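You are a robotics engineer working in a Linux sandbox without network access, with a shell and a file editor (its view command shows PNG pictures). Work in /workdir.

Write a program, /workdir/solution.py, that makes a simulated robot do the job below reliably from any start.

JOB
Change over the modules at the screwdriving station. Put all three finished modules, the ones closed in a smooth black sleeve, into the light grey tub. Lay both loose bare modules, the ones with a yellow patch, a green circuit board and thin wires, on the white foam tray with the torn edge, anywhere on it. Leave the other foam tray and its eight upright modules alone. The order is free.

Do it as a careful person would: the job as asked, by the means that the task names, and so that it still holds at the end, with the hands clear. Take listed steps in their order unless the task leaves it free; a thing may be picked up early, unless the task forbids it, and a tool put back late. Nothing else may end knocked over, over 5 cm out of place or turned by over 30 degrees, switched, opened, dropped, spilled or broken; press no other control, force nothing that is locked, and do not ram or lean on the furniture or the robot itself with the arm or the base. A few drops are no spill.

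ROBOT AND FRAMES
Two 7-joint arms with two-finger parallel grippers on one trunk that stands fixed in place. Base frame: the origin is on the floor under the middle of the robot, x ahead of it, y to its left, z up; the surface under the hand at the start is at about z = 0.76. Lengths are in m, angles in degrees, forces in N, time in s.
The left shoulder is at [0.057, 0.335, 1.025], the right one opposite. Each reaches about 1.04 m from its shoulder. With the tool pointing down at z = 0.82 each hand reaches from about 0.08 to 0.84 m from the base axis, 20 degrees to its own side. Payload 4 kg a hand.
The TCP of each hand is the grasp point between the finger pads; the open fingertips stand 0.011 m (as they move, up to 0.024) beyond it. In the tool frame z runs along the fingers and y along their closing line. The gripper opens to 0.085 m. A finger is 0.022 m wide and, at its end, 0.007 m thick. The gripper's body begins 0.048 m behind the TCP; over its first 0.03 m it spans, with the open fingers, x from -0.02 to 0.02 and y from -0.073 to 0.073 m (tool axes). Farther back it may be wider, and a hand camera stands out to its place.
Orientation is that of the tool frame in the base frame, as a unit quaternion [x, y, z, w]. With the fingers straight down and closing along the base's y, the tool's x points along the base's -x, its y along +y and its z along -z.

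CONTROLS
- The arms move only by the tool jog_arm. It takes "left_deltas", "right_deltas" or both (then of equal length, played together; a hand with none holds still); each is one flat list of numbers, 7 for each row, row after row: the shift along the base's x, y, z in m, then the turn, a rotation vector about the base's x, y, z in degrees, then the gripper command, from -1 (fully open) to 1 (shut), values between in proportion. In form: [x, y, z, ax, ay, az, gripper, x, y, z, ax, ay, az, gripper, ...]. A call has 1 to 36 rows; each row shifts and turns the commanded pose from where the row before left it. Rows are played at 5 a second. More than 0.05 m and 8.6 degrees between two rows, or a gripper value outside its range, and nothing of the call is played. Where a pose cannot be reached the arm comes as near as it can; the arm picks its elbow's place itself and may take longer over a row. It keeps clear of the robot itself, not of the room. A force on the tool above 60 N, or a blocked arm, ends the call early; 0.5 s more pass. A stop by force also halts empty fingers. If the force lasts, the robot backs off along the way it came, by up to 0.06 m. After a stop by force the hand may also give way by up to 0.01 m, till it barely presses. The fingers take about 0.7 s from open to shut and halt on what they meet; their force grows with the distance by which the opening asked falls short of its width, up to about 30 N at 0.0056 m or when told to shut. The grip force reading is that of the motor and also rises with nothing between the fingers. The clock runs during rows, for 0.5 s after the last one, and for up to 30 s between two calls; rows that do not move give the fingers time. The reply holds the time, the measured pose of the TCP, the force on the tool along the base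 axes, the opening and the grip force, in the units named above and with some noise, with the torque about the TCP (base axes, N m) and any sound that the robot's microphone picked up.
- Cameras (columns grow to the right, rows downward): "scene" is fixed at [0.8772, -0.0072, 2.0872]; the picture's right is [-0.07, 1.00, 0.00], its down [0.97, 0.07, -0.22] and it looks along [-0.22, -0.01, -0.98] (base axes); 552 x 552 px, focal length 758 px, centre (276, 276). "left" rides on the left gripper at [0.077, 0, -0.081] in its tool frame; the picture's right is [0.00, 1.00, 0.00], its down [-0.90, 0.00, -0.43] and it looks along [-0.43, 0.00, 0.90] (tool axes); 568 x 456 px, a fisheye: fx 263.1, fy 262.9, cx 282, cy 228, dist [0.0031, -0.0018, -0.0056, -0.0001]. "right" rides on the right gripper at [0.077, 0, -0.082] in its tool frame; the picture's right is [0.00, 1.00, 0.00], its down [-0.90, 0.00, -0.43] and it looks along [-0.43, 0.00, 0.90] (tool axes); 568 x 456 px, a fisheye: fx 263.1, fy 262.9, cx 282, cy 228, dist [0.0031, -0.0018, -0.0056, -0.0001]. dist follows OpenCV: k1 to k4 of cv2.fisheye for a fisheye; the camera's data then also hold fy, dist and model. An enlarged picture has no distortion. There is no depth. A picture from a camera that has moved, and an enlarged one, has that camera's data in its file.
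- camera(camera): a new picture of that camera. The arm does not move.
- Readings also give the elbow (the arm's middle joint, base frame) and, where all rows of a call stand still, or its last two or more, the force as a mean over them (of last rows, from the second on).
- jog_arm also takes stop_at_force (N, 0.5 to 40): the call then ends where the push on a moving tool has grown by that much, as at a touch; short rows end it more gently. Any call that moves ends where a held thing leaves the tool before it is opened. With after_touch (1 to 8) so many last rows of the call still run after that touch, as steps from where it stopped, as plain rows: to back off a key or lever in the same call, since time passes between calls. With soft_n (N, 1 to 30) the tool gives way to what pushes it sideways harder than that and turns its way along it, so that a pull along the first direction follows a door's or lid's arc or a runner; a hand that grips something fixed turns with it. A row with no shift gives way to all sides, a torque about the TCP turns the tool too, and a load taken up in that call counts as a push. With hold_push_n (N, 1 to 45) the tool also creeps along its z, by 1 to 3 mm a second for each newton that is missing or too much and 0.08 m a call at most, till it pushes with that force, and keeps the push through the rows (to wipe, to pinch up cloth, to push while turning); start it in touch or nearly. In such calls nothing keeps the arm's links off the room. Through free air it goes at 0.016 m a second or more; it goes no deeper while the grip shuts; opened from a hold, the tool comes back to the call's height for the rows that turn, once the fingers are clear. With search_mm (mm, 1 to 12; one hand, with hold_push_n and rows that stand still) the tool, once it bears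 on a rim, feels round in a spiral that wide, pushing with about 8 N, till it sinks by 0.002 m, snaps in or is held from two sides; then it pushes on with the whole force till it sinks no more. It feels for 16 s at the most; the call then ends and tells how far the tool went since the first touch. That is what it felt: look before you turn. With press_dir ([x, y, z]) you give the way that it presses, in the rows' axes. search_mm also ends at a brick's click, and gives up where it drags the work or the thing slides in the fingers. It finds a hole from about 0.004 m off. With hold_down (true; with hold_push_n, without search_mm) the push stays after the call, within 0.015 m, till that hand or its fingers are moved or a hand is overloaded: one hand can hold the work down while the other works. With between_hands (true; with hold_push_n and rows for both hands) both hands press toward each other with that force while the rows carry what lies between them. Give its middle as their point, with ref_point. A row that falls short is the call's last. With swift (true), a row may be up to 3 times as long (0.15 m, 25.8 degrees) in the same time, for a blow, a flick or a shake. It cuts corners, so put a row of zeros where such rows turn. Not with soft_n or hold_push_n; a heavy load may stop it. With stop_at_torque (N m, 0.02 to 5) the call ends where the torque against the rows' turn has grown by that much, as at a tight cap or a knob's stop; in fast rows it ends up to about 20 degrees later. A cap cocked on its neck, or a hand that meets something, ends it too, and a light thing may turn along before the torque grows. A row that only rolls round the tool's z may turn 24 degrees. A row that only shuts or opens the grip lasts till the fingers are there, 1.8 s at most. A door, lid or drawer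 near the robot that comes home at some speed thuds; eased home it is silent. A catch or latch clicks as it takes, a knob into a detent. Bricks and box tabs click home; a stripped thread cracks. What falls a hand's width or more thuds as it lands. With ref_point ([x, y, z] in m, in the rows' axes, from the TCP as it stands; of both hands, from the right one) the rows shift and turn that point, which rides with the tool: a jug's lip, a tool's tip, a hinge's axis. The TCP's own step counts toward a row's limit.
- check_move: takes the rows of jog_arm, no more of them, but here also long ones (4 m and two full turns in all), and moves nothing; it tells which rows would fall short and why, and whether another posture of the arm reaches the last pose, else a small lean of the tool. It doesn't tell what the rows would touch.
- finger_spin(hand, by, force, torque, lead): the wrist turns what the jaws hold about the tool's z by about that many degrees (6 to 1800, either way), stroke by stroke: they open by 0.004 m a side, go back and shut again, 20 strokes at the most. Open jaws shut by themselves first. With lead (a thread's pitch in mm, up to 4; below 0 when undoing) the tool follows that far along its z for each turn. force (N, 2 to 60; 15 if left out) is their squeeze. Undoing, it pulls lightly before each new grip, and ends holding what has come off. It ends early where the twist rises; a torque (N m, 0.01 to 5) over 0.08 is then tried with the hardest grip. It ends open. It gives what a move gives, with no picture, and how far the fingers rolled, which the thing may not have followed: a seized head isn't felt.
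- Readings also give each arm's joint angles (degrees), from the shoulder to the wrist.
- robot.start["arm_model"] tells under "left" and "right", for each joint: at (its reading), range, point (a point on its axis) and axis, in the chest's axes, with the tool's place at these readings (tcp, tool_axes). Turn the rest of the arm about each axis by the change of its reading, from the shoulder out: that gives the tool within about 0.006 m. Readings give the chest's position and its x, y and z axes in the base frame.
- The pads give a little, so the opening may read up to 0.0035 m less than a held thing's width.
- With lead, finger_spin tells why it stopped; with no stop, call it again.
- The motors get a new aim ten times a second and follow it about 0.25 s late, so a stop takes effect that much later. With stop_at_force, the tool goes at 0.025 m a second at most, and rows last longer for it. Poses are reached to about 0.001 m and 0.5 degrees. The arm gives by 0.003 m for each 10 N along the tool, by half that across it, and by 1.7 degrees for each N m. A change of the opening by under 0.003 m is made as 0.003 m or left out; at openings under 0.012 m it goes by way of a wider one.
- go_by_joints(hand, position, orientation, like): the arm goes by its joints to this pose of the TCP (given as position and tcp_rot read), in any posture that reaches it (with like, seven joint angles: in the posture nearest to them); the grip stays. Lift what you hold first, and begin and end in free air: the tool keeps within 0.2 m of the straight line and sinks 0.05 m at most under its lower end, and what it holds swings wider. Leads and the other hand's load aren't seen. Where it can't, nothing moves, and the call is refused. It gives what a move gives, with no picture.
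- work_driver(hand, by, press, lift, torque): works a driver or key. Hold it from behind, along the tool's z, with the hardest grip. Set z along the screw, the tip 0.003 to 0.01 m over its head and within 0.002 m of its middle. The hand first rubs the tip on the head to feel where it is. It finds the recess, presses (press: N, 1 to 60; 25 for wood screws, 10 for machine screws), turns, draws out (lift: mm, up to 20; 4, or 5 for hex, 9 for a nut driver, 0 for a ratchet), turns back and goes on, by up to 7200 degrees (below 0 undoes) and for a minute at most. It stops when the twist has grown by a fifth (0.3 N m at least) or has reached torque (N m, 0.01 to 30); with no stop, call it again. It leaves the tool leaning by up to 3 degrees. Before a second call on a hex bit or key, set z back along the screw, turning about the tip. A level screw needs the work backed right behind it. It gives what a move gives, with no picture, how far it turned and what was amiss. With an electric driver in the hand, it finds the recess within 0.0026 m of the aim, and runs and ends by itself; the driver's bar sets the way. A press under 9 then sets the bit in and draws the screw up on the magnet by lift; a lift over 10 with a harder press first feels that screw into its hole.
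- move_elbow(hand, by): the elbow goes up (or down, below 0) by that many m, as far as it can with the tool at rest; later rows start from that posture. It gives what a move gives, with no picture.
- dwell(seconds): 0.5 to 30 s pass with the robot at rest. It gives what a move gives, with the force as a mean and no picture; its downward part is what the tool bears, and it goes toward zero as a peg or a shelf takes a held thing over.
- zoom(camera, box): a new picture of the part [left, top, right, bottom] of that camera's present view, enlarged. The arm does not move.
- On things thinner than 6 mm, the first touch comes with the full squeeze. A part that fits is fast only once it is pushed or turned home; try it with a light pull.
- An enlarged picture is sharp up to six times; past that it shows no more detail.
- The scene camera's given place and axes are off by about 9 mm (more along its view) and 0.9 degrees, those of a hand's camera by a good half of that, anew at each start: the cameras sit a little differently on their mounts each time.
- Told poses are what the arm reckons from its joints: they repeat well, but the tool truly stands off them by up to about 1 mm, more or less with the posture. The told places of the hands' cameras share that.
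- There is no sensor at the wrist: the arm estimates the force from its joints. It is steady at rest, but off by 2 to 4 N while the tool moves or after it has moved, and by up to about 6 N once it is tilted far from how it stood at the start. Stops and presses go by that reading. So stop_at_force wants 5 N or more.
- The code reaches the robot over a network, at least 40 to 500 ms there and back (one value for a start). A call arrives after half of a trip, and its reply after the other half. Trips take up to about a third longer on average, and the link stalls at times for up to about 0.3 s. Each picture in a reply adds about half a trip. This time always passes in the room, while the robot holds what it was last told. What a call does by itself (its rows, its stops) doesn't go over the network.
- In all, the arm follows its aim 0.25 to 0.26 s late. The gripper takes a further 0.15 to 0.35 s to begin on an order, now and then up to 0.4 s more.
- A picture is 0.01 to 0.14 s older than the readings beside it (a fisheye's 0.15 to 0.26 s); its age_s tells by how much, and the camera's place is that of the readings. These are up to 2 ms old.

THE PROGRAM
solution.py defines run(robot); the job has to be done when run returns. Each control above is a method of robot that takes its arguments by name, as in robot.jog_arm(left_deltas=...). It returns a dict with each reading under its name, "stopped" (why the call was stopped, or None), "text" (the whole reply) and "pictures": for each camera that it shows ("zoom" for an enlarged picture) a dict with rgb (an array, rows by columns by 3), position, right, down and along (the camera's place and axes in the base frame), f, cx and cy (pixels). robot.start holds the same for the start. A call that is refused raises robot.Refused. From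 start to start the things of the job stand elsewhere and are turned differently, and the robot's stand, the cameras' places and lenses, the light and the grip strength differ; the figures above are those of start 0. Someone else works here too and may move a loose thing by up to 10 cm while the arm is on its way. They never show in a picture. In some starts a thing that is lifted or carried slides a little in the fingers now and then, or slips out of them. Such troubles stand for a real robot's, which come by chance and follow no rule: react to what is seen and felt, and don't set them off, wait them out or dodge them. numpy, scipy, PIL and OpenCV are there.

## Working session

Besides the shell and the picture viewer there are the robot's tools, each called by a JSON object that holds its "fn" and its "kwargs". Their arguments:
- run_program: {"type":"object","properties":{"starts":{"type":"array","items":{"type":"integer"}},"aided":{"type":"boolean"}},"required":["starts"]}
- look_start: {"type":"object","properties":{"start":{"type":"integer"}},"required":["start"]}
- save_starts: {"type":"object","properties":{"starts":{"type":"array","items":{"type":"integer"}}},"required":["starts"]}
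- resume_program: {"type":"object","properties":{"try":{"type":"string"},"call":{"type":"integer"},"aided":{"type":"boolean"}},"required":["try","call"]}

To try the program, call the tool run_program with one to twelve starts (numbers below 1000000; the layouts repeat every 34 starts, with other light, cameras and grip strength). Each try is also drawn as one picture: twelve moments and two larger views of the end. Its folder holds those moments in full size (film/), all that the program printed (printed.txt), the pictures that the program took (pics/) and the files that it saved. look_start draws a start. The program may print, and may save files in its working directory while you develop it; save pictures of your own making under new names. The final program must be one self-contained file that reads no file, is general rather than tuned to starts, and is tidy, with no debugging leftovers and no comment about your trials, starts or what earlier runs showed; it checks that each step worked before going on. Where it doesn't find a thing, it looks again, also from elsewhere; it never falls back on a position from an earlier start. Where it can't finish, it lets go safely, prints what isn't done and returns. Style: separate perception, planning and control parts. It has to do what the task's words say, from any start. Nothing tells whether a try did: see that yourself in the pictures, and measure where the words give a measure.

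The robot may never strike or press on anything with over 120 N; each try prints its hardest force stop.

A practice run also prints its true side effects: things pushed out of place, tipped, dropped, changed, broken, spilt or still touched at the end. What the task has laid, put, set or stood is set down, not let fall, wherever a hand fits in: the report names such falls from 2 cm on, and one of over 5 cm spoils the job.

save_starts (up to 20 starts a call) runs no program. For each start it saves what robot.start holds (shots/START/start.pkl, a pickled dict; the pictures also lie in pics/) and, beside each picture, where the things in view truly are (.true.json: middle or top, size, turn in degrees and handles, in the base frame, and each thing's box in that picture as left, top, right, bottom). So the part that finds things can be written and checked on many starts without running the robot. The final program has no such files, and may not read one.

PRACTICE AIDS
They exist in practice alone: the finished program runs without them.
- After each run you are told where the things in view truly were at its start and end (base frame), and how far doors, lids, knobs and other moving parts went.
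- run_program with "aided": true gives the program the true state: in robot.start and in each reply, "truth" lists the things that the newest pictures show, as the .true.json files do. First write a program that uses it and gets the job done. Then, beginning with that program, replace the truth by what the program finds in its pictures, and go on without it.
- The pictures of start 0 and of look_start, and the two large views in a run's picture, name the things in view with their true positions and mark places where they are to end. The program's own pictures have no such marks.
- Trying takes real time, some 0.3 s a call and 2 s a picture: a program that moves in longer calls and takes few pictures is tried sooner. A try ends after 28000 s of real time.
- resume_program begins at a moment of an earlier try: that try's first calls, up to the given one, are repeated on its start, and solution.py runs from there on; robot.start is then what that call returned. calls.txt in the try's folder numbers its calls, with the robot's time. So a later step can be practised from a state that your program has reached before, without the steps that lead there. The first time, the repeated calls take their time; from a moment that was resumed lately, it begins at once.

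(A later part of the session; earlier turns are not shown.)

View /workdir/dev/o.png

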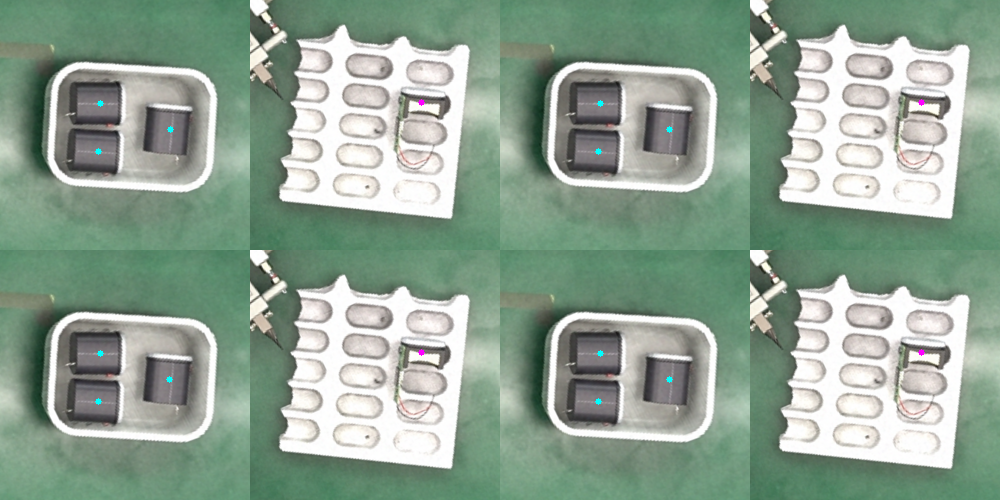

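```bash
cd /workdir && wc -l dev/p*.py && cat dev/p3_plan.py
```

```text
  184 dev/p1_head.py
  206 dev/p2a_match.py
  244 dev/p2b_find.py
  334 dev/p3_plan.py
  220 dev/p4_control.py
  148 dev/p5_job.py
 1336 total


# ----------------------------------------------------------------------------------------------
# Planning
# ----------------------------------------------------------------------------------------------

LEANS = range(0, 47, 3)
RELEASE_PLAY = 0.004
SHUT_FINGERS = 0.024
CARRY_Z = BENCH_Z + TUB_HEIGHT + 0.011
# Places in the tub's frame (x, y, turn) at which three modules and the fingers all find room.
# The first module is then pushed against the end wall.
TUB_LAYOUT = ((0.027, 0.0, 90), (-0.019, -0.0222, 0), (-0.019, 0.0155, 0))
MAX_SETBACKS = 4
EQUIPMENT_GAP = 0.012
# A module that does not lie flat is taken with a wide opening, tilted and set on the bench, where it tips flat.
RIGHTING_OPENING, RIGHTING_TILT = 0.07, 45
TRAY_LANES = (0.033, -0.027)


@dataclass(eq=False)
class Hold:
    """How a module sits in a hand; offset and turn are those of its frame from the TCP and the heading."""
    hand: str
    kind: str
    lean: float
    width: float
    offset: np.ndarray
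    yaw: float

    def hand_pose(self, module):
        heading = wrap(module.yaw - self.yaw)
        xy = module.xy - turn(self.offset[:2], heading)
        return HandPose(np.array([*xy, module.z - self.offset[2]]), heading, self.lean)

    def module_at(self, pose):
        xy = pose.xyz[:2] + turn(self.offset[:2], pose.heading)
        return Thing(self.kind, xy, wrap(pose.heading + self.yaw), pose.xyz[2] + self.offset[2])

    def as_seen(self, module, pose):
        """This hold, corrected by how far the module is seen to have slid along the pads."""
        ahead = turn(module.xy - pose.xyz[:2], -pose.heading)[0]
        return replace(self, offset=np.array([ahead, *self.offset[1:]]))


@dataclass(eq=False)
class Move:
    """One pick and set-down. `goal` is "righting" or names a way of listing spots, see `spots_for`."""
    module: Thing
    hold: Hold
    pick: HandPose
    opening: float
    goal: str
    spot: Thing
    cost: float


def hold_by_corner(hand, kind, lean, width, yaw, corner):
    """The hold in which the pads' lowest corner lies so far ahead of and above the module's origin."""
    sin, cos, tip = np.sin(np.radians(lean)), np.cos(np.radians(lean)), fingertip(width)
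    offset = np.array([tip * sin - 0.011 * cos - corner[0], 0.0, -tip * cos - 0.011 * sin - corner[1]])
    return Hold(hand, kind, lean, width, offset, yaw)


def possible_holds(hand, kind, lean):
    """Holds across the sides and, for a sleeved module, across the ends with the pad's corner beside the pin."""
    ways = [(MODULE_WIDTH, yaw, (-0.011 + 0.008 * min(lean / 36, 1), 0.002)) for yaw in (0, 180)]
    if kind == "sleeved" and lean >= 30:
        ways += [(SLEEVED_LENGTH, yaw, (-0.0035, 0.0055)) for yaw in (90, -90)]
    return [hold_by_corner(hand, kind, lean, *way) for way in ways]


def turning_holds(hand):
    """The holds before and after a tilt that rolls a bare module a quarter turn over its cap."""
    return [hold_by_corner(hand, "bare", lean, MODULE_WIDTH, 180, (ahead, 0.002))
            for lean, ahead in ((51, -0.002), (-30, 0.005))]


def box_edges(boxes, spacing):
    """Points along the edges of boxes."""
    points = []
    for box, axis in product(boxes, range(3)):
        low, high = box[axis]
        line = np.linspace(low, high, int(abs(high - low) / spacing) + 2)
        points += product(*[line if k == axis else box[k] for k in range(3)])
    return np.unique(np.array(points), axis=0)


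@lru_cache(maxsize=None)
def hand_points(lean, opening):
    """Points on the hand and between its pads, from the TCP, for heading 0: dense low down, sparse higher up."""
    rotation, tip = HandPose(np.zeros(3), 0, lean).rotation, fingertip(opening)
    boxes = gripper_boxes(opening) + [((-0.011, 0.011), (-opening / 2, opening / 2), (tip, tip))]
    dense, sparse = rotation.apply(box_edges(boxes, 0.004)), rotation.apply(box_edges(boxes, 0.03))
    level = dense[:, 2].min() + 0.04
    return np.vstack([dense[dense[:, 2] < level], sparse[sparse[:, 2] >= level]])


def module_points(kind):
    """Points on a module's outline at half its height."""
    low, high = BARE_SPAN if kind == "bare" else (-SLEEVED_LENGTH / 2, SLEEVED_LENGTH / 2)
    half = MODULE_HEIGHT / 2
    points = box_edges([((low, high), (-MODULE_WIDTH / 2, MODULE_WIDTH / 2), (half, half))], 0.006)
    return points if kind == "bare" else np.vstack([points, [(PIN_END, PIN_SIDE, half), (PIN_END, -PIN_SIDE, half)]])


def placed(points, frames):
    """Points (n, 3) put into each of the level frames (x, y, z, turn): an array (frames, n, 3)."""
    x, y, z, angle = np.array(frames, float).T[:, :, None]
    c, s = np.cos(np.radians(angle)), np.sin(np.radians(angle))
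    px, py, pz = points.T
    return np.stack([x + c * px - s * py, y + s * px + c * py, z + pz], axis=-1)


def crowding(world, points, support, wanted_gap, least_gap):
    """Cost of the nearness of each set of points (sets, n, 3) to other things; infinite where they clash."""
    low, high = points[..., :2].min(axis=(0, 1)) - 0.1, points[..., :2].max(axis=(0, 1)) + 0.1
    things = world.modules + [world.tub] + ([world.tray] if support < BENCH_Z + TRAY_HEIGHT / 2 else [])
    near = [(thing, wanted_gap) for thing in things if np.all((low < thing.xy) & (thing.xy < high))]
    cost = np.zeros(len(points))
    for thing, wanted in near + [(thing, EQUIPMENT_GAP) for thing in world.equipment]:
        gap = thing.distance(points).min(axis=1)
        cost += np.where(gap < least_gap, np.inf, 4 * np.maximum(1 - gap / wanted, 0) ** 2)
    return cost


def spots_for(goal, world):
    """Where a module's middle may be laid: a list of (xy, turn modulo 180, height, cost); by default on the bench."""
    tub, tray, floor = world.tub, world.tray, BENCH_Z + TUB_FLOOR
    if goal == "layout":
        free = free_tub_places(world)[:1]
        return [(tub.to_base((x + dx, y + dy)), tub.yaw + yaw + dyaw, floor, 60 * np.hypot(dx, dy) + abs(dyaw) / 20)
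                for x, y, yaw in free for dyaw in (0, -3, 3)
                for dx, dy in product(np.arange(-7, 4.1, 1) / 1000 * np.sign(-x), np.arange(-3, 3.1, 1) / 1000)]
    if goal in ("tub floor", "tub pile"):
        z, centring = (floor, 0) if goal == "tub floor" else (floor + MODULE_HEIGHT, 30)
        grid = product(np.arange(-33, 34, 3) / 1000, np.arange(-21, 22, 3.5) / 1000, range(0, 180, 15))
        return [(tub.to_base((x, y)), tub.yaw + yaw, z, centring * np.hypot(x, y)) for x, y, yaw in grid]
    if goal == "tray":
        return [(tray.to_base((x, lane + dy)), tray.yaw + yaw, BENCH_Z + TRAY_HEIGHT,
                 10 * abs(x) + 150 * abs(dy) + abs(yaw) / 15)
                for lane, dy, x, yaw in product(TRAY_LANES, (0, -0.005, 0.005), (0, -0.008, 0.008, -0.016, 0.016),
                                                (0, -15, 15, -30, 30))]
    middle = (tub.xy + tray.xy) / 2 - (0.21, 0)
    return [(middle + (x, y), yaw, BENCH_Z, 8 * np.hypot(x, y))
            for x, y, yaw in product(np.arange(-8, 5, 4) / 100, np.arange(-16, 17, 4) / 100, range(0, 180, 30))]


def match_layout(world):
    """The free places of the tub layout, and the modules in the tub that lie on none of its places."""
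    tub = world.tub
    flip = 1 if np.sin(np.radians(tub.yaw)) > 0 else -1
    outcomes = []
    for mirror in (1, -1):
        free, strays = [], [module for module in world.modules if world.in_tub(module.xy)]
        for x, y, yaw in TUB_LAYOUT:
            place = (flip * mirror * x, flip * y, yaw)
            slack = (0.016, 0.022) if yaw else (0.014, 0.007)
            here = [module for module in strays if module.kind == "sleeved"
                    and np.all(np.abs(tub.to_own(module.xy) - place[:2]) < slack)
                    and abs(wrap(module.yaw - tub.yaw - yaw, 180)) < 12]
            if here:
                strays.remove(here[0])
            else:
                free.append(place)
        outcomes.append((free, strays))
    return min(outcomes, key=lambda outcome: len(outcome[0]))


def free_tub_places(world):
    return match_layout(world)[0]


def wall_push(hold, spot, tub):
    """Start and end pose of shut fingers that push a module lying across the tub to the nearer end wall."""
    pose, along = hold.hand_pose(spot), tub.to_own(spot.xy)[0]
    direction = np.array([*turn((np.sign(along), 0), tub.yaw), 0])
    touch = pose.xyz - direction * (MODULE_WIDTH / 2 + SHUT_FINGERS / 2) + (0, 0, 0.002)
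    stroke = TUB_INSIDE[0] - MODULE_WIDTH / 2 - abs(along)
    return replace(pose, xyz=touch - 0.005 * direction), replace(pose, xyz=touch + stroke * direction)


class Planner:
    """Chooses hand, hold and spot so that both ends of a move are in reach and clear of other things."""

    def __init__(self, start):
        self.shoulder = {}
        for hand in HANDS:
            model = start["arm_model"][hand]
            joints = np.array(model["point"]) @ np.array(start["chest axes"]) + start["chest position"]
            self.shoulder[hand] = joints[1]
        self.stretch = np.linalg.norm(joints[3] - joints[1]) + np.linalg.norm(joints[5] - joints[3])
        self.wrist_to_tcp = np.linalg.norm(np.array(model["tcp"]) - model["point"][5])
        self.setbacks, self.failed_picks = Counter(), []

    def strain(self, hand, frames, lean):
        """Cost of reaching TCP frames (x, y, z, heading), also raised to carrying height; infinite out of reach."""
        frames = np.array(frames, float)
        behind = self.wrist_to_tcp * np.array([[-np.sin(np.radians(lean)), 0, np.cos(np.radians(lean))]])
        wrist = placed(behind, frames)[:, 0] - self.shoulder[hand]
        near = np.linalg.norm(wrist, axis=1)
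        spare = self.stretch - np.maximum(near, np.linalg.norm(wrist + (0, 0, 0.06), axis=1))
        outward = np.degrees(np.arctan2(wrist[:, 1], wrist[:, 0]))
        twist = np.abs(wrap(frames[:, 3] - outward))
        cost = 2 * np.maximum(1 - spare / 0.04, 0) ** 2 + (twist / 90) ** 2
        return np.where((spare < 0.007) | (near < 0.33) | (twist > 115), np.inf, cost)

    def best_spot(self, hold, goal, world):
        """The cheapest spot for a held module and its cost, or (None, inf)."""
        middle = np.mean(BARE_SPAN) if hold.kind == "bare" else 0.0
        spots, costs = [], []
        for (xy, yaw, z, cost), flip in product(spots_for(goal, world), (0, 180)):
            spots.append(Thing(hold.kind, xy - turn((middle, 0), yaw + flip), wrap(yaw + flip), z))
            costs.append(cost)
        if not spots:
            return None, np.inf
        frames = np.array([(*pose.xyz, pose.heading) for pose in map(hold.hand_pose, spots)])
        costs = np.array(costs) + self.strain(hold.hand, frames, hold.lean)
        for turning in turning_holds(hold.hand) if goal == "turning" else ():
            costs += self.pick_costs(hold.hand, [*map(turning.hand_pose, spots)], RIGHTING_OPENING, spots[0], world)
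        usable = np.flatnonzero(np.isfinite(costs))
        if len(usable):
            body = placed(module_points(hold.kind), [(*spots[k].xy, spots[k].z, spots[k].yaw) for k in usable])
            gap = {"tray": 0.008, "bench": 0.03}.get(goal, 0.003)
            costs[usable] += crowding(world, body, spots[0].z, gap, -0.0025)
            usable = np.flatnonzero(np.isfinite(costs))
        if not len(usable):
            return None, np.inf
        fingers = placed(hand_points(hold.lean, hold.width + 0.001), frames[usable])
        costs[usable] += crowding(world, fingers, spots[0].z, min(gap, 0.01), -0.0025)
        best = int(np.argmin(costs))
        return (spots[best], costs[best]) if np.isfinite(costs[best]) else (None, np.inf)

    def pick_costs(self, hand, poses, opening, module, world):
        """Cost of bringing the open hand around a module in each of the poses, which share one lean."""
        frames, lean = np.array([(*pose.xyz, pose.heading) for pose in poses]), poses[0].lean
        costs = self.strain(hand, frames, lean)
        for failed in self.failed_picks:
            alike = np.abs(wrap(frames[:, 3] - failed.heading)) < 30
            costs += 3 * (alike & (np.linalg.norm(frames[:, :3] - failed.xyz, axis=1) < 0.02))
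        if np.isfinite(costs).any():
            fingers = placed(hand_points(lean, opening), frames)
            costs += crowding(world.without(module), fingers, module.z, 0.005, -0.0005)
        return costs

    def best_pick(self, module, hold, world):
        """The cheapest (cost, pose, opening) for taking a module; closing fingers make up for a skewed approach."""
        options = []
        for play, penalty, most_skew in ((0.024, 0.0, 24), (0.012, 0.7, 12), (0.004, 2.0, 0)):
            skews = range(-most_skew, most_skew + 1, 12) if hold.width == MODULE_WIDTH else (0,)
            poses = [hold.hand_pose(replace(module, yaw=module.yaw + skew)) for skew in skews]
            costs = self.pick_costs(hold.hand, poses, hold.width + play, module, world) + np.abs(skews) / 6
            options += [(cost + penalty, pose, hold.width + play) for cost, pose in zip(costs, poses)]
        return min(options, key=lambda option: option[0])

    def plan(self, modules, goal, world, hands=HANDS):
        """The cheapest move of one of the modules to the goal, or None."""
        if self.setbacks[goal] >= MAX_SETBACKS:
            return None
        picks = []
        for module, hand, lean in product([module for module in modules if not module.askew], hands, LEANS):
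            for hold in possible_holds(hand, module.kind, lean):
                cost, pose, opening = self.best_pick(module, hold, world)
                cost += abs(lean - 24) / 40 + (0 if hold.width == MODULE_WIDTH else 1)
                if np.isfinite(cost):
                    picks.append(Move(module, hold, pose, opening, goal, None, cost))
        best = None
        for move in sorted(picks, key=lambda move: move.cost):
            if best is not None and move.cost >= best.cost:
                break
            spot, cost = self.best_spot(move.hold, goal, world.without(move.module))
            if spot is not None and (best is None or move.cost + cost < best.cost):
                best = replace(move, spot=spot, cost=move.cost + cost)
        return best

    def plan_via_bench(self, modules, goal, world):
        """A move to the bench from where a second one, with another hold, reaches the goal; or None."""
        for module in modules:
            move = self.plan([module], "bench", world)
            if move is not None:
                after = replace(world, modules=world.without(module).modules + [move.spot])
                if self.plan([move.spot], goal, after) is not None:
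                    return move
        return None

    def plan_righting(self, modules, world):
        """The cheapest move that takes one of the modules however it lies and tips it flat on the bench, or None."""
        if self.setbacks["righting"] >= MAX_SETBACKS:
            return None
        picks, yaws = [], np.arange(0, 360, 15)
        for module, hand, lean, ahead, height in product(modules, HANDS, (45, 24), (-0.006, -0.012, -0.018),
                                                         (0.004, 0.016, 0.037)):
            holds = [hold_by_corner(hand, module.kind, lean, MODULE_WIDTH, yaw, (ahead, height)) for yaw in yaws]
            poses = [hold.hand_pose(module) for hold in holds]
            costs = self.pick_costs(hand, poses, RIGHTING_OPENING, module, world)
            costs += np.abs(wrap(yaws, 180)) / 15 + 150 * (height - ahead)
            best = int(np.argmin(costs))
            tilted = replace(holds[best], lean=lean - RIGHTING_TILT)
            picks.append(Move(module, tilted, poses[best], RIGHTING_OPENING, "righting", None, costs[best]))
        for move in sorted((move for move in picks if np.isfinite(move.cost)), key=lambda move: move.cost):
            spot = self.best_spot(move.hold, "bench", world.without(move.module))[0]
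            if spot is not None:
                return replace(move, spot=spot)
        return None

    def candidates(self, world):
        """Moves (or None) in their order of preference; the sleeved modules come first, as they clear the tray."""
        sleeved, bare = ([module for module in world.of_kind(kind) if not world.is_home(module)] for kind in WANTED)
        strays = match_layout(world)[1]
        yield self.plan_righting([module for module in sleeved + bare if module.askew], world)
        yield self.plan([module for module in strays if module.kind == "bare"], "bench", world)
        if sleeved:
            strays = [module for module in strays if module.kind == "sleeved"]
            if strays and len(sleeved) == 1:
                yield self.plan(sleeved, "tub floor", world)
            for modules, goal in ((strays, "layout"), (sleeved, "layout"), (sleeved, "tub floor")):
                yield self.plan(modules, goal, world) or self.plan_via_bench(modules, goal, world)
            yield self.plan_righting(strays, world)
            yield self.plan(sleeved, "tub pile", world) or self.plan_via_bench(sleeved, "tub pile", world)
        yield self.plan([module for module in bare if module.face_down], "turning", world)
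        yield self.plan(bare, "tray", world) or self.plan_via_bench(bare, "tray", world)
        yield self.plan_righting(sleeved + bare, world)

    def next_move(self, world):
        if world.tub is None or world.tray is None:
            return None
        return next((move for move in self.candidates(world) if move is not None), None)

    def take_note(self, move, progress):
        """Counts moves in a row that brought no module home, so that other ways get their turn."""
        if progress:
            self.setbacks.clear()
        else:
            self.setbacks[move.goal] += 1
```

```bash
cd /workdir && cat dev/p4_control.py dev/p5_job.py
```

```text
# ----------------------------------------------------------------------------------------------
# Control
# ----------------------------------------------------------------------------------------------

PARKED = {"left": HandPose(np.array([0.36, 0.42, 1.0]), -10, 10),
          "right": HandPose(np.array([0.36, -0.42, 1.0]), 10, 10)}
TRAVEL_Z = BENCH_Z + 0.15
ROWS_PER_CALL = 36
TOUCH_FORCE, DEPTH_TOLERANCE = 5.0, 0.0025


class Arms:
    """Moves the hands along straight lines and works the grippers."""

    def __init__(self, robot):
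        self.robot, self.readings = robot, robot.start
        self.grip = dict.fromkeys(HANDS, -1.0)

    def frame(self, hand):
        return np.array(self.readings[hand + "_position"]), Rotation.from_quat(self.readings[hand + "_tcp_rot"])

    def pose(self, hand):
        xyz, rotation = self.frame(hand)
        _, closing, along = rotation.as_matrix().T
        heading = np.degrees(np.arctan2(closing[0], -closing[1]))
        return HandPose(xyz, heading, np.degrees(np.arctan2(turn(along[:2], -heading)[0], -along[2])))

    def height(self, hand):
        return self.readings[hand + "_position"][2]

    def opening(self, hand):
        return self.readings[hand + "_grip_width"]

    def rows(self, hand, poses, step, start=None):
        """Rows through the poses, easing in and out of each leg."""
        (xyz, rotation), here, rows = self.frame(hand), start or self.pose(hand), []
        for there in poses:
            angle = np.hypot(there.heading - here.heading, there.lean - here.lean)
            count = int(1.5 * max(np.linalg.norm(there.xyz - here.xyz) / step, angle / 8)) + 1
            for k in range(1, count + 1):
                pose = here.part_way(there, (k / count) ** 2 * (3 - 2 * k / count))
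                swing = (pose.rotation * rotation.inv()).as_rotvec(degrees=True)
                rows.append([*(pose.xyz - xyz), *swing, self.grip[hand]])
                xyz, rotation = pose.xyz, pose.rotation
            here = there
        return rows

    def play(self, hand, rows, **options):
        """Plays rows; False if the robot stopped them early."""
        for first in range(0, len(rows), ROWS_PER_CALL):
            deltas = [float(value) for row in rows[first:first + ROWS_PER_CALL] for value in row]
            self.readings = self.robot.jog_arm(**{hand + "_deltas": deltas}, **options)
            if self.readings["stopped"]:
                return False
        return True

    def is_at(self, hand, pose, tolerance):
        xyz, rotation = self.frame(hand)
        angle = np.degrees((pose.rotation * rotation.inv()).magnitude())
        return np.linalg.norm(xyz - pose.xyz) < tolerance and angle < 600 * tolerance

    def move(self, hand, *poses, step=0.045):
        """Goes through the poses and comes to rest; True if the last one was reached."""
        rest = [[0] * 6 + [self.grip[hand]]]
        return self.play(hand, self.rows(hand, poses, step) + rest) and self.is_at(hand, poses[-1], 0.005)

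    def travel(self, hand, pose):
        """Takes an empty hand to a pose, above everything on the bench."""
        here = self.pose(hand)
        level = max(TRAVEL_Z, pose.xyz[2])
        over = replace(pose, xyz=np.array([*pose.xyz[:2], level]))
        way = [here.shifted(ahead=-0.03, up=TRAVEL_Z - here.xyz[2])] if here.xyz[2] < TRAVEL_Z - 0.01 else []
        over = over.shifted(ahead=-0.03) if level > pose.xyz[2] else over
        if self.move(hand, *way, over, pose):
            return True
        return self.regroup(hand, over) and self.move(hand, pose)

    def regroup(self, hand, pose):
        """Lets the arm find another posture, high over the bench, where its joints hindered a straight move."""
        self.move(hand, self.pose(hand).shifted(ahead=-0.05, up=0.08))
        high = pose.shifted(ahead=-0.05, up=max(1.0 - pose.xyz[2], 0))
        try:
            self.readings = self.robot.go_by_joints(hand=hand, position=high.xyz.tolist(),
                                                    orientation=high.rotation.as_quat().tolist())
        except self.robot.Refused:
            return False
        return self.move(hand, pose)

    def align(self, hand, pose):
        """Takes out what error is left after a move."""
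        for _ in range(2):
            if not self.is_at(hand, pose, 0.0006):
                self.move(hand, pose)

    def lower(self, hand, z, creep=0.0):
        """Sinks straight down to height z, the last `creep` slowly, until it touches; returns the height reached.

        The force reading can mislead, so an early touch counts only when a further try gets no lower.
        """
        before, level = np.inf, self.height(hand)
        while level > z + max(creep, DEPTH_TOLERANCE) and before - level > 0.002:
            steps = []
            for length, step in ((level - z - creep, 0.005), (creep, 0.001)):
                count = int(np.ceil(length / step))
                steps += [length / max(count, 1)] * count
            self.play(hand, [[0, 0, -step, 0, 0, 0, self.grip[hand]] for step in steps], stop_at_force=TOUCH_FORCE)
            before, level = level, self.height(hand)
        return level

    def rise(self, hand, z):
        here = self.pose(hand)
        self.move(hand, here.shifted(up=z - here.xyz[2]), step=0.012)

    def set_opening(self, hand, opening, now=True):
        """Asks for an opening; unless `now`, the fingers follow during the next move."""
        self.grip[hand] = float(np.clip(1 - 2 * opening / MAX_OPENING, -1, 1))
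        if now:
            self.play(hand, [[0] * 6 + [self.grip[hand]]] * 2)

    def unfold(self):
        """Parks both hands, turned the way that unwinds their wrists until the cameras are outward."""
        for hand in HANDS:
            model, here, parked = self.robot.start["arm_model"][hand], self.pose(hand), PARKED[hand]
            unwinding = -model["at"][6] * np.sign(model["axis"][6][2])
            start = replace(here, heading=parked.heading - unwinding - wrap(parked.heading - here.heading - unwinding))
            self.play(hand, self.rows(hand, [parked], 0.045, start))
            if not self.is_at(hand, parked, 0.01):
                self.regroup(hand, parked)

    def park(self, hand):
        if not self.is_at(hand, PARKED[hand], 0.02):
            self.travel(hand, PARKED[hand])


class Handling:
    """Takes, carries, pushes and sets down modules, and checks each of these steps by feel."""

    def __init__(self, arms):
        self.arms = arms

    def holding(self, hand):
        return self.arms.grip[hand] > 0.9 and self.arms.opening(hand) > 0.012

    def hover(self, move):
        """Brings the open hand over a move's module, so that its camera sees it; True if it got there."""
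        hand, arms = move.hold.hand, self.arms
        over = move.pick.shifted(ahead=-0.012, up=CARRY_Z - move.module.z)
        arms.set_opening(hand, max(move.opening, 0.06), now=False)
        near = np.linalg.norm(arms.pose(hand).xyz - over.xyz) < 0.12
        return arms.move(hand, over) if near else arms.travel(hand, over)

    def pick(self, move):
        """Grips the module and lifts it to carrying height; False if the fingers did not close on it as planned."""
        hand, arms = move.hold.hand, self.arms
        over, gripped = move.pick.shifted(up=CARRY_Z - move.module.z), False
        arms.set_opening(hand, move.opening, now=False)
        if not arms.move(hand, over):
            return False
        arms.align(hand, over)
        if arms.lower(hand, move.pick.xyz[2]) < move.pick.xyz[2] + DEPTH_TOLERANCE:
            arms.set_opening(hand, 0.0)
            LOG('grip', arms.opening(hand), move.hold.width)
            gripped = abs(arms.opening(hand) - move.hold.width) < (0.022 if move.goal == "righting" else 0.003)
            if not gripped:
                arms.set_opening(hand, move.opening)
        LOG(*([] if gripped else ['PICK FAILED', arms.height(hand) - move.pick.xyz[2]]))
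        arms.move(hand, over, step=0.015)
        return gripped

    def carry(self, hold, pose):
        """Takes the held module, low over the bench, to above a pose; False if it did not get there."""
        over = replace(pose, xyz=np.array([*pose.xyz[:2], CARRY_Z - hold.offset[2]]))
        return self.holding(hold.hand) and self.arms.move(hold.hand, over, step=0.03) and self.holding(hold.hand)

    def set_down(self, hold, spot, leeway):
        """Lowers the module until it touches and lets go, unless it touches more than `leeway` too early."""
        hand, arms, pose = hold.hand, self.arms, hold.hand_pose(spot)
        over = pose.shifted(up=CARRY_Z - spot.z)
        if not self.carry(hold, pose):
            return False
        arms.align(hand, over)
        touched = arms.lower(hand, pose.xyz[2] - 0.004, creep=0.009)
        LOG('touch', touched - pose.xyz[2], arms.readings['stopped'] is not None)
        down = self.holding(hand) and touched - pose.xyz[2] < leeway
        if down:
            arms.set_opening(hand, max(arms.opening(hand), hold.width) + RELEASE_PLAY)
        arms.rise(hand, over.xyz[2])
        return down

    def push(self, hand, start, end):
        """Brings the shut fingers down at one pose and strokes them slowly to another."""
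        arms, level = self.arms, self.arms.height(hand)
        arms.set_opening(hand, 0.0, now=False)
        if arms.move(hand, start.shifted(up=level - start.xyz[2]), step=0.01):
            if arms.lower(hand, start.xyz[2]) < start.xyz[2] + DEPTH_TOLERANCE:
                arms.move(hand, end, end.toward(start, 0.003), step=0.004)
            arms.rise(hand, level)

    def tip(self, move):
        """Takes a module without a closer look and sets it down tilted; True if it got there."""
        carried = self.hover(move) and self.pick(move) and self.carry(move.hold, move.hold.hand_pose(move.spot))
        self.let_go()
        return carried

    def turn_over(self, hand, module):
        """Rolls a face-down bare module onto its cap and on to its back."""
        hold, tilted = turning_holds(hand)
        quarter_turn = Move(module, tilted, hold.hand_pose(module), RIGHTING_OPENING, "righting", module, 0.0)
        if self.tip(quarter_turn):
            self.tip(quarter_turn)

    def let_go(self):
        """Sets down whatever a hand still holds, where it is."""
        for hand in filter(self.holding, HANDS):
            level = self.arms.height(hand)
            self.arms.lower(hand, BENCH_Z + 0.01)
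            self.arms.set_opening(hand, self.arms.opening(hand) + RELEASE_PLAY)
            self.arms.rise(hand, level)


# ----------------------------------------------------------------------------------------------
# The job
# ----------------------------------------------------------------------------------------------

MAX_MOVES = 24
# Where a hand hovers to look over the bench, and how far ahead of it the square that it looks at lies.
LOOKOUTS = ((0.62, 0.0), (0.62, 0.14), (0.62, -0.14), (0.40, 0.17), (0.40, -0.17))
LOOKOUT_Z, LOOKOUT_LEAN, LOOKOUT_AHEAD = BENCH_Z + 0.2, 30, 0.13


class Job:
    """Looks, plans one move, carries it out and looks again, until every module is where it belongs."""

    def __init__(self, robot):
        self.arms, self.planner = Arms(robot), Planner(robot.start)
        self.eyes, self.handling = Eyes(robot, self.arms), Handling(self.arms)
        self.world = World()

    def go_to_lookout(self, hand, xy):
        self.arms.set_opening(hand, MAX_OPENING, now=False)
        return self.arms.travel(hand, HandPose(np.array([*xy, LOOKOUT_Z]), 0, LOOKOUT_LEAN))

    def calibrate(self):
        """Finds out how the cameras truly sit."""
        for hand in HANDS:
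            if any(self.go_to_lookout(hand, xy) and self.eyes.calibrate_hand(hand) for xy in LOOKOUTS[:3]):
                self.world = find_station(self.eyes.hand_view(hand), self.world, WORK_CENTRE, WORK_HALF)
                LOG('station', self.world.tub, self.world.tray)
            self.arms.park(hand)
        self.eyes.calibrate_scene(self.world)

    def survey(self):
        for hand in HANDS:
            self.arms.park(hand)
        self.world = self.eyes.survey(self.world)
        LOG('survey', self.world.modules, self.world.tub, self.world.tray)

    def sees_everything(self):
        return self.world.tub and self.world.tray and not self.world.unseen_kinds()

    def search(self):
        """Looks over the bench with the hands' cameras for what the scene camera does not show."""
        for xy in LOOKOUTS:
            if self.sees_everything():
                break
            hand = "left" if xy[1] > 0 else "right"
            if self.go_to_lookout(hand, xy):
                self.world = self.eyes.look_around(hand, self.world, np.add(xy, (LOOKOUT_AHEAD, 0)))
                LOG('search', self.world.modules, self.world.tub, self.world.tray)
            self.arms.park(hand)

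    def approach(self, move):
        """Hovers over the module and plans afresh from what the hand's camera shows; None if it is not there."""
        hand = move.hold.hand
        for _ in range(4):
            if not self.handling.hover(move):
                return None
            self.world, _ = self.eyes.look(hand, self.world.without(move.module), move.module.xy)
            there = [module for module in self.world.of_kind(move.module.kind)
                     if module.likeness > SURE_LIKENESS and np.linalg.norm(module.xy - move.module.xy) < 0.03]
            fresh = self.planner.plan(there, move.goal, self.world, [hand])
            if fresh is None or (np.linalg.norm(fresh.pick.xyz - move.pick.xyz) < 0.015
                                 and abs(wrap(fresh.pick.heading - move.pick.heading)) < 20):
                return fresh
            move = fresh
        return None

    def place(self, move):
        """Lays the held module at the move's goal or, failing that, on the bench, after a close look at the spot."""
        hold, hand = move.hold, move.hold.hand
        self.world = self.world.without(move.module)
        for goal, leeway in ((move.goal, 0.009), (move.goal, 0.012), ("bench", 0.015), ("bench", np.inf)):
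            spot, _ = self.planner.best_spot(hold, goal, self.world)
            if spot is not None and self.handling.carry(hold, hold.hand_pose(spot).shifted(ahead=-0.06)):
                pose = self.arms.pose(hand)
                self.world, seen = self.eyes.look(hand, self.world, spot.xy, held=hold.module_at(pose))
                hold = hold if seen is None else hold.as_seen(seen, pose)
                spot, _ = self.planner.best_spot(hold, goal, self.world)
                LOG('spot', goal, spot, _, 'slid', hold.offset[0] - move.hold.offset[0])
                if spot is not None and self.handling.set_down(hold, spot, leeway):
                    self.follow_up(goal, hold, spot)
                    return
            if not self.handling.holding(hand):
                print(f"The {hold.kind} module slipped out of the {hand} hand; looking for it.")
                return

    def follow_up(self, goal, hold, spot):
        """What is left to do once a module has been set down at its spot."""
        if goal == "layout" and hold.width == MODULE_WIDTH and len(free_tub_places(self.world)) == len(TUB_LAYOUT):
            self.handling.push(hold.hand, *wall_push(hold, spot, self.world.tub))
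        elif goal == "turning":
            self.handling.turn_over(hold.hand, spot)
        else:
            self.world.modules.append(spot)

    def carry_out(self, move):
        """Takes the move's module and sets it down again, or notes that it could not be taken."""
        if move.goal == "righting":
            tried, taken = move, self.handling.tip(move)
        else:
            tried = self.approach(move)
            taken = tried is not None and self.handling.pick(tried)
            if taken:
                self.place(tried)
            self.handling.let_go()
        if not taken:
            self.eyes.doubt(move.module)
            self.planner.failed_picks += [tried.pick] if tried else []

    def next_move(self):
        """The next move, after a search if need be; None when nothing is left that can be done."""
        move = self.planner.next_move(self.world)
        if move is None and not self.sees_everything():
            self.search()
            move = self.planner.next_move(self.world)
        return move

    def work(self):
        self.arms.unfold()
        self.calibrate()
        self.survey()
        for _ in range(MAX_MOVES):
            move = self.next_move()
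            if move is None:
                break
            LOG('move', move.module, move.hold.hand, 'lean', move.hold.lean, 'heading', round(move.pick.heading), move.goal, round(move.cost, 1), 't', self.arms.readings['time_s'])
            before = self.world.at_home()
            self.carry_out(move)
            self.survey()
            self.planner.take_note(move, progress=bool(self.world.at_home() - before))

    def report(self):
        homes = {"sleeved": "in the tub", "bare": "on the tray"}
        missing = [f"{count} {kind} module(s) not seen {homes[kind]}"
                   for kind, count in (Counter(WANTED) - self.world.at_home()).items()]
        print("Not done: " + "; ".join(missing) if missing else "Done: three modules in the tub, two on the tray.")


def run(robot):
    job = Job(robot)
    try:
        job.work()
    except robot.Refused as refusal:
        print(f"The robot refused a call: {refusal}")
        job.handling.let_go()
    job.report()
```

```bash
cd /workdir && cat dev/p1_head.py; cat dev/build.sh; cat dev/devlog.py
```

```text
"""Module change-over at the screwdriving station.

The three sleeved modules go into the light grey tub, the two bare modules onto the torn foam tray.
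Tub and tray lie beyond straight-down reach, so the hand leans outward with its camera on top and
keeps one lean from pick to set-down. Lengths are in m, angles in degrees, places in the base frame.
"""
from collections import Counter
from dataclasses import dataclass, field, replace
from functools import lru_cache
from itertools import product

import cv2
import numpy as np
from scipy import ndimage
from scipy.optimize import least_squares
from scipy.spatial.transform import Rotation

HANDS = ("left", "right")
WANTED = {"sleeved": 3, "bare": 2}
BENCH_Z = 0.76
# The square of the bench that both arms can work in.
WORK_CENTRE, WORK_HALF = np.array([0.67, 0.0]), 0.37

# A module's own x runs from its grey cap to its pin or wires; its origin is where it is gripped.
MODULE_WIDTH, MODULE_HEIGHT = 0.0354, 0.0176
SLEEVED_LENGTH, PIN_END, PIN_SIDE = 0.039, 0.027, 0.0085
BARE_SPAN = (-0.0105, 0.055)
MODULE_SPACING = 0.027
# The tub's own x runs along its length. Outlines are half length, half width and corner radius.
TUB_OUTSIDE, TUB_INSIDE = (0.0637, 0.0473, 0.023), (0.058, 0.0418, 0.016)
TUB_FLOOR, TUB_HEIGHT = 0.004, 0.035
# The tray's own x and y point to its two straight edges.
TRAY_OUTLINE, TRAY_HEIGHT = (0.068, 0.068, 0.002), 0.014
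# The station's equipment stands beyond the tray's torn side: middle and turn in the tray's frame, outline, height.
EQUIPMENT = {"screwdriver": ((-0.156, -0.195), 43.5, (0.15, 0.047, 0.04), 0.06),
             "feeder": ((0.1, -0.31), 10, (0.195, 0.15, 0.02), 0.35)}

MAX_OPENING = 0.085


def wrap(angle, period=360.0):
    return (angle + period / 2) % period - period / 2


def turn(points, angle):
    """Points (..., 2) turned about the vertical."""
    c, s = np.cos(np.radians(angle)), np.sin(np.radians(angle))
    return np.asarray(points, float) @ np.array([[c, s], [-s, c]])


def outline_distance(points, outline):
    """Signed distance of points (..., 2) from a rounded rectangle about the origin."""
    half_x, half_y, radius = outline
    dx, dy = np.abs(points[..., 0]) - half_x + radius, np.abs(points[..., 1]) - half_y + radius
    return np.hypot(np.maximum(dx, 0), np.maximum(dy, 0)) + np.minimum(np.maximum(dx, dy), 0) - radius


def fingertip(opening):
    """How far the fingertips stand beyond the TCP; they swing on a parallel linkage."""
    return np.sqrt(0.0572 ** 2 - (opening / 2 - 0.0052) ** 2) - 0.0332


def gripper_boxes(opening):
    """The hand as boxes (x, y and z range) in the tool frame: wrist, camera, palm, plug, then the fingers."""
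    tip, face = fingertip(opening), opening / 2
    boxes = [((-0.038, 0.038), (-0.043, 0.043), (-0.36, -0.085)),
             ((0.038, 0.105), (-0.025, 0.025), (-0.125, -0.07)),
             ((-0.02, 0.02), (-0.04, 0.04), (-0.085, -0.048)),
             ((-0.055, -0.03), (-0.018, 0.018), (-0.12, -0.078))]
    finger = [(0.011, 0.0, 0.0075, 0.0, 0.0375), (0.007, 0.0075, 0.012, 0.007, 0.043),
              (0.0195, 0.002, 0.013, 0.04, 0.06), (0.0135, 0.0, 0.026, 0.043, 0.062),
              (0.02, -0.005, 0.036, 0.062, 0.11)]
    for side, (half, inner, outer, near, far) in product((-1, 1), finger):
        boxes.append(((-half, half), (side * (face + inner), side * (face + outer)), (tip - far, tip - near)))
    return boxes


@dataclass(eq=False)
class Thing:
    """A thing by the place and turn of its own frame and the height of its underside.

    A module is `askew` if it does not lie flat; its own y is then the direction in which it looks longest.
    """
    kind: str
    xy: np.ndarray
    yaw: float
    z: float = BENCH_Z
    likeness: float = 0.0
    askew: bool = False
    face_down: bool = False

    def to_base(self, points):
        return self.xy + turn(points, self.yaw)

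    def to_own(self, points):
        return turn(np.asarray(points) - self.xy, -self.yaw)

    def solid(self, points):
        """Points (n, 3) of the thing in the base frame."""
        return np.column_stack([self.to_base(points[:, :2]), self.z + points[:, 2]])

    def distance(self, points):
        """Distance of points (..., 3) from the thing, taken as solid down to the bench; below 0 inside."""
        own, height = self.to_own(points[..., :2]), points[..., 2] - self.z
        if self.kind in EQUIPMENT:
            outline, top = EQUIPMENT[self.kind][2:]
            return np.maximum(outline_distance(own, outline), height - top)
        if self.kind == "tub":
            wall = np.maximum(outline_distance(own, TUB_OUTSIDE), -outline_distance(own, TUB_INSIDE))
            return np.maximum(wall, height - TUB_HEIGHT)
        if self.kind == "tray":
            return np.maximum(outline_distance(own, TRAY_OUTLINE) - 0.003, height - TRAY_HEIGHT)
        if self.askew:
            return np.maximum(outline_distance(own, (0.02, 0.015, 0.01)), height - SLEEVED_LENGTH)
        if self.kind == "bare":
            outline = ((BARE_SPAN[1] - BARE_SPAN[0]) / 2, MODULE_WIDTH / 2, 0.002)
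            return np.maximum(outline_distance(own - (np.mean(BARE_SPAN), 0), outline), height - MODULE_HEIGHT)
        radius = MODULE_HEIGHT / 2
        along, across, above = own[..., 0], np.abs(own[..., 1]), np.maximum(height - radius, 0)
        sleeve = np.hypot(np.maximum(across - MODULE_WIDTH / 2 + radius, 0), above) - radius
        pin = np.hypot(across - PIN_SIDE, above) - 0.001
        return np.minimum(np.maximum(sleeve, np.abs(along) - SLEEVED_LENGTH / 2),
                          np.maximum(pin, np.abs(along - PIN_END / 2) - PIN_END / 2))


@dataclass(eq=False)
class HandPose:
    """A TCP pose with a level closing line: the fingers lean by `lean` towards `heading`."""
    xyz: np.ndarray
    heading: float
    lean: float

    @property
    def rotation(self):
        return Rotation.from_euler("ZYX", [self.heading, -self.lean, 180], degrees=True)

    def shifted(self, ahead=0.0, up=0.0):
        return replace(self, xyz=self.xyz + [*turn((ahead, 0), self.heading), up])

    def part_way(self, other, share):
        ends = zip((self.xyz, self.heading, self.lean), (other.xyz, other.heading, other.lean))
        return HandPose(*[here + share * (there - here) for here, there in ends])

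    def toward(self, other, distance):
        return self.part_way(other, distance / np.linalg.norm(other.xyz - self.xyz))


@dataclass
class World:
    """What is known of the station."""
    tub: Thing = None
    tray: Thing = None
    modules: list = field(default_factory=list)
    equipment: list = field(default_factory=list)

    def of_kind(self, kind):
        return [module for module in self.modules if module.kind == kind]

    def unseen_kinds(self):
        return sorted((Counter(WANTED) - Counter(module.kind for module in self.modules)).elements())

    def without(self, module):
        return replace(self, modules=[other for other in self.modules if other is not module])

    def in_tub(self, xy, margin=0.005):
        return self.tub is not None and outline_distance(self.tub.to_own(xy), TUB_INSIDE) < -margin

    def on_tray(self, xy, margin=0.0):
        return self.tray is not None and outline_distance(self.tray.to_own(xy), TRAY_OUTLINE) < -margin

    def support(self, xy):
        """Height of the surface on which a module lies at each of the places xy (..., 2)."""
        level = np.full(np.shape(xy)[:-1], BENCH_Z)
        return level + np.where(self.in_tub(xy), TUB_FLOOR, np.where(self.on_tray(xy), TRAY_HEIGHT, 0.0))

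    def is_home(self, module):
        if module.kind == "sleeved":
            return self.in_tub(module.xy, 0.012)
        ends = module.to_base([(end, 0) for end in BARE_SPAN])
        wholly_on = np.all(self.on_tray(ends, 0.003)) and self.on_tray(ends.mean(axis=0), 0.022)
        return wholly_on and not module.askew and not module.face_down

    def at_home(self):
        return Counter(module.kind for module in self.modules if self.is_home(module))
cd /workdir/dev
if [ "$1" = final ]; then cat p1_head.py p2a_match.py p2b_find.py p3_plan.py p4_control.py p5_job.py | grep -v '^ *LOG(' > ../solution.py
else cat p1_head.py p2a_match.py p2b_find.py p3_plan.py p4_control.py p5_job.py devlog.py > ../solution.py; fi
python -c "import ast;ast.parse(open('/workdir/solution.py').read())"; wc -l ../solution.py

# DEV
import pickle, time
_log = open('log.txt', 'w')
def LOG(*a): a and print(*[round(float(x), 4) if isinstance(x, (float, np.floating)) else x for x in a], file=_log, flush=True)
Thing.__repr__ = lambda s: f'{s.kind}({s.xy[0]:.4f},{s.xy[1]:.4f},{s.yaw:.1f},z{s.z:.3f},L{s.likeness:.2f})' + '*' * s.askew + '^' * s.face_down
def from_truth(t):
    out=[]
    for x in (t['things'] if isinstance(t,dict) else t):
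        n=x['name']
        if n in('finished module','sleeved module'): th=Thing('sleeved',np.array(x['centre'][:2])-turn((0.0038,0),x['yaw']),x['yaw'],x['foot_top_z'][0])
        elif n=='electronics module': th=Thing('bare',np.array(x['centre'][:2])+turn((0.0105-x['size'][0]/2,0),x['yaw']),x['yaw'],x['foot_top_z'][0])
        elif n=='pass tub': th=Thing('tub',np.array(x['centre'][:2]),x['yaw'])
        elif n=='torn foam tray' and 'top' in x: th=Thing('tray',np.array(x['top'][:2])-turn((0.0015,0.001),x['yaw']+90),x['yaw']+90)
        else: continue
        th.raw=x; th.likeness=x.get('tilt',0); out.append(th)
    return out
class Recorder:
    def __init__(s, robot): s.robot, s.n, s.last = robot, 0, robot.start
    def __getattr__(s, name):
        f = getattr(s.robot, name)
        if name not in ('camera', 'zoom', 'jog_arm', 'go_by_joints'): return f
        def call(**k):
            rep = f(**k)
            if name in ('camera', 'zoom'):
                pic = dict(list(rep['pictures'].values())[0]); pic['rgb'] = cv2.imencode('.png', pic['rgb'])[1]
                pickle.dump(dict(pic=pic, tag=name, args=k, truth=rep.get('truth'), rep={a: b for a, b in s.last.items() if a not in ('pictures', 'truth')}), open(f'rec_{s.n:03d}.pkl', 'wb'))
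                LOG(f'  [{s.n}]', k['camera'], *(['TRUTH', from_truth(rep['truth'])] if rep.get('truth') and (name == 'camera' or k['box'][2] - k['box'][0] > 0.45 * s.robot.start['pictures']['scene']['f']) else [])); s.n += 1
            else:
                s.last = rep
                if rep['stopped']: LOG('   stopped:', rep['stopped'], 't', rep['time_s'])
            return rep
        return call
_run = run
def run(robot):
    t = time.process_time(); _run(Recorder(robot)); print('cpu', round(time.process_time() - t))

import os
DROP = 0.0
_carry = Handling.carry
_rng = None
def carry(self, hold, pose):
    global _rng
    if _rng is None: _rng = np.random.default_rng(int(abs(self.arms.robot.start['left_position'][0]) * 1e5) + int(self.arms.robot.start['pictures']['scene']['rgb'].sum()) % 1000)
    hand, arms = hold.hand, self.arms
    over = replace(pose, xyz=np.array([*pose.xyz[:2], CARRY_Z - hold.offset[2]]))
    if _rng.random() < DROP and self.holding(hand) and hold.lean > 0:
        rows = arms.rows(hand, [over], 0.03) + [[0] * 6 + [1] for _ in range(3)]
        k = int(_rng.integers(max(len(rows) - 10, 0), len(rows) - 3))
        for row in rows[k:]: row[6] = 1 - 2 * (hold.width + 0.006) / MAX_OPENING
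        arms.play(hand, rows); arms.set_opening(hand, hold.width + 0.006); arms.rise(hand, over.xyz[2] + 0.03); arms.set_opening(hand, 0)
        LOG('DROPPED', hold.kind)
        return False
    return _carry(self, hold, pose)
Handling.carry = carry
```

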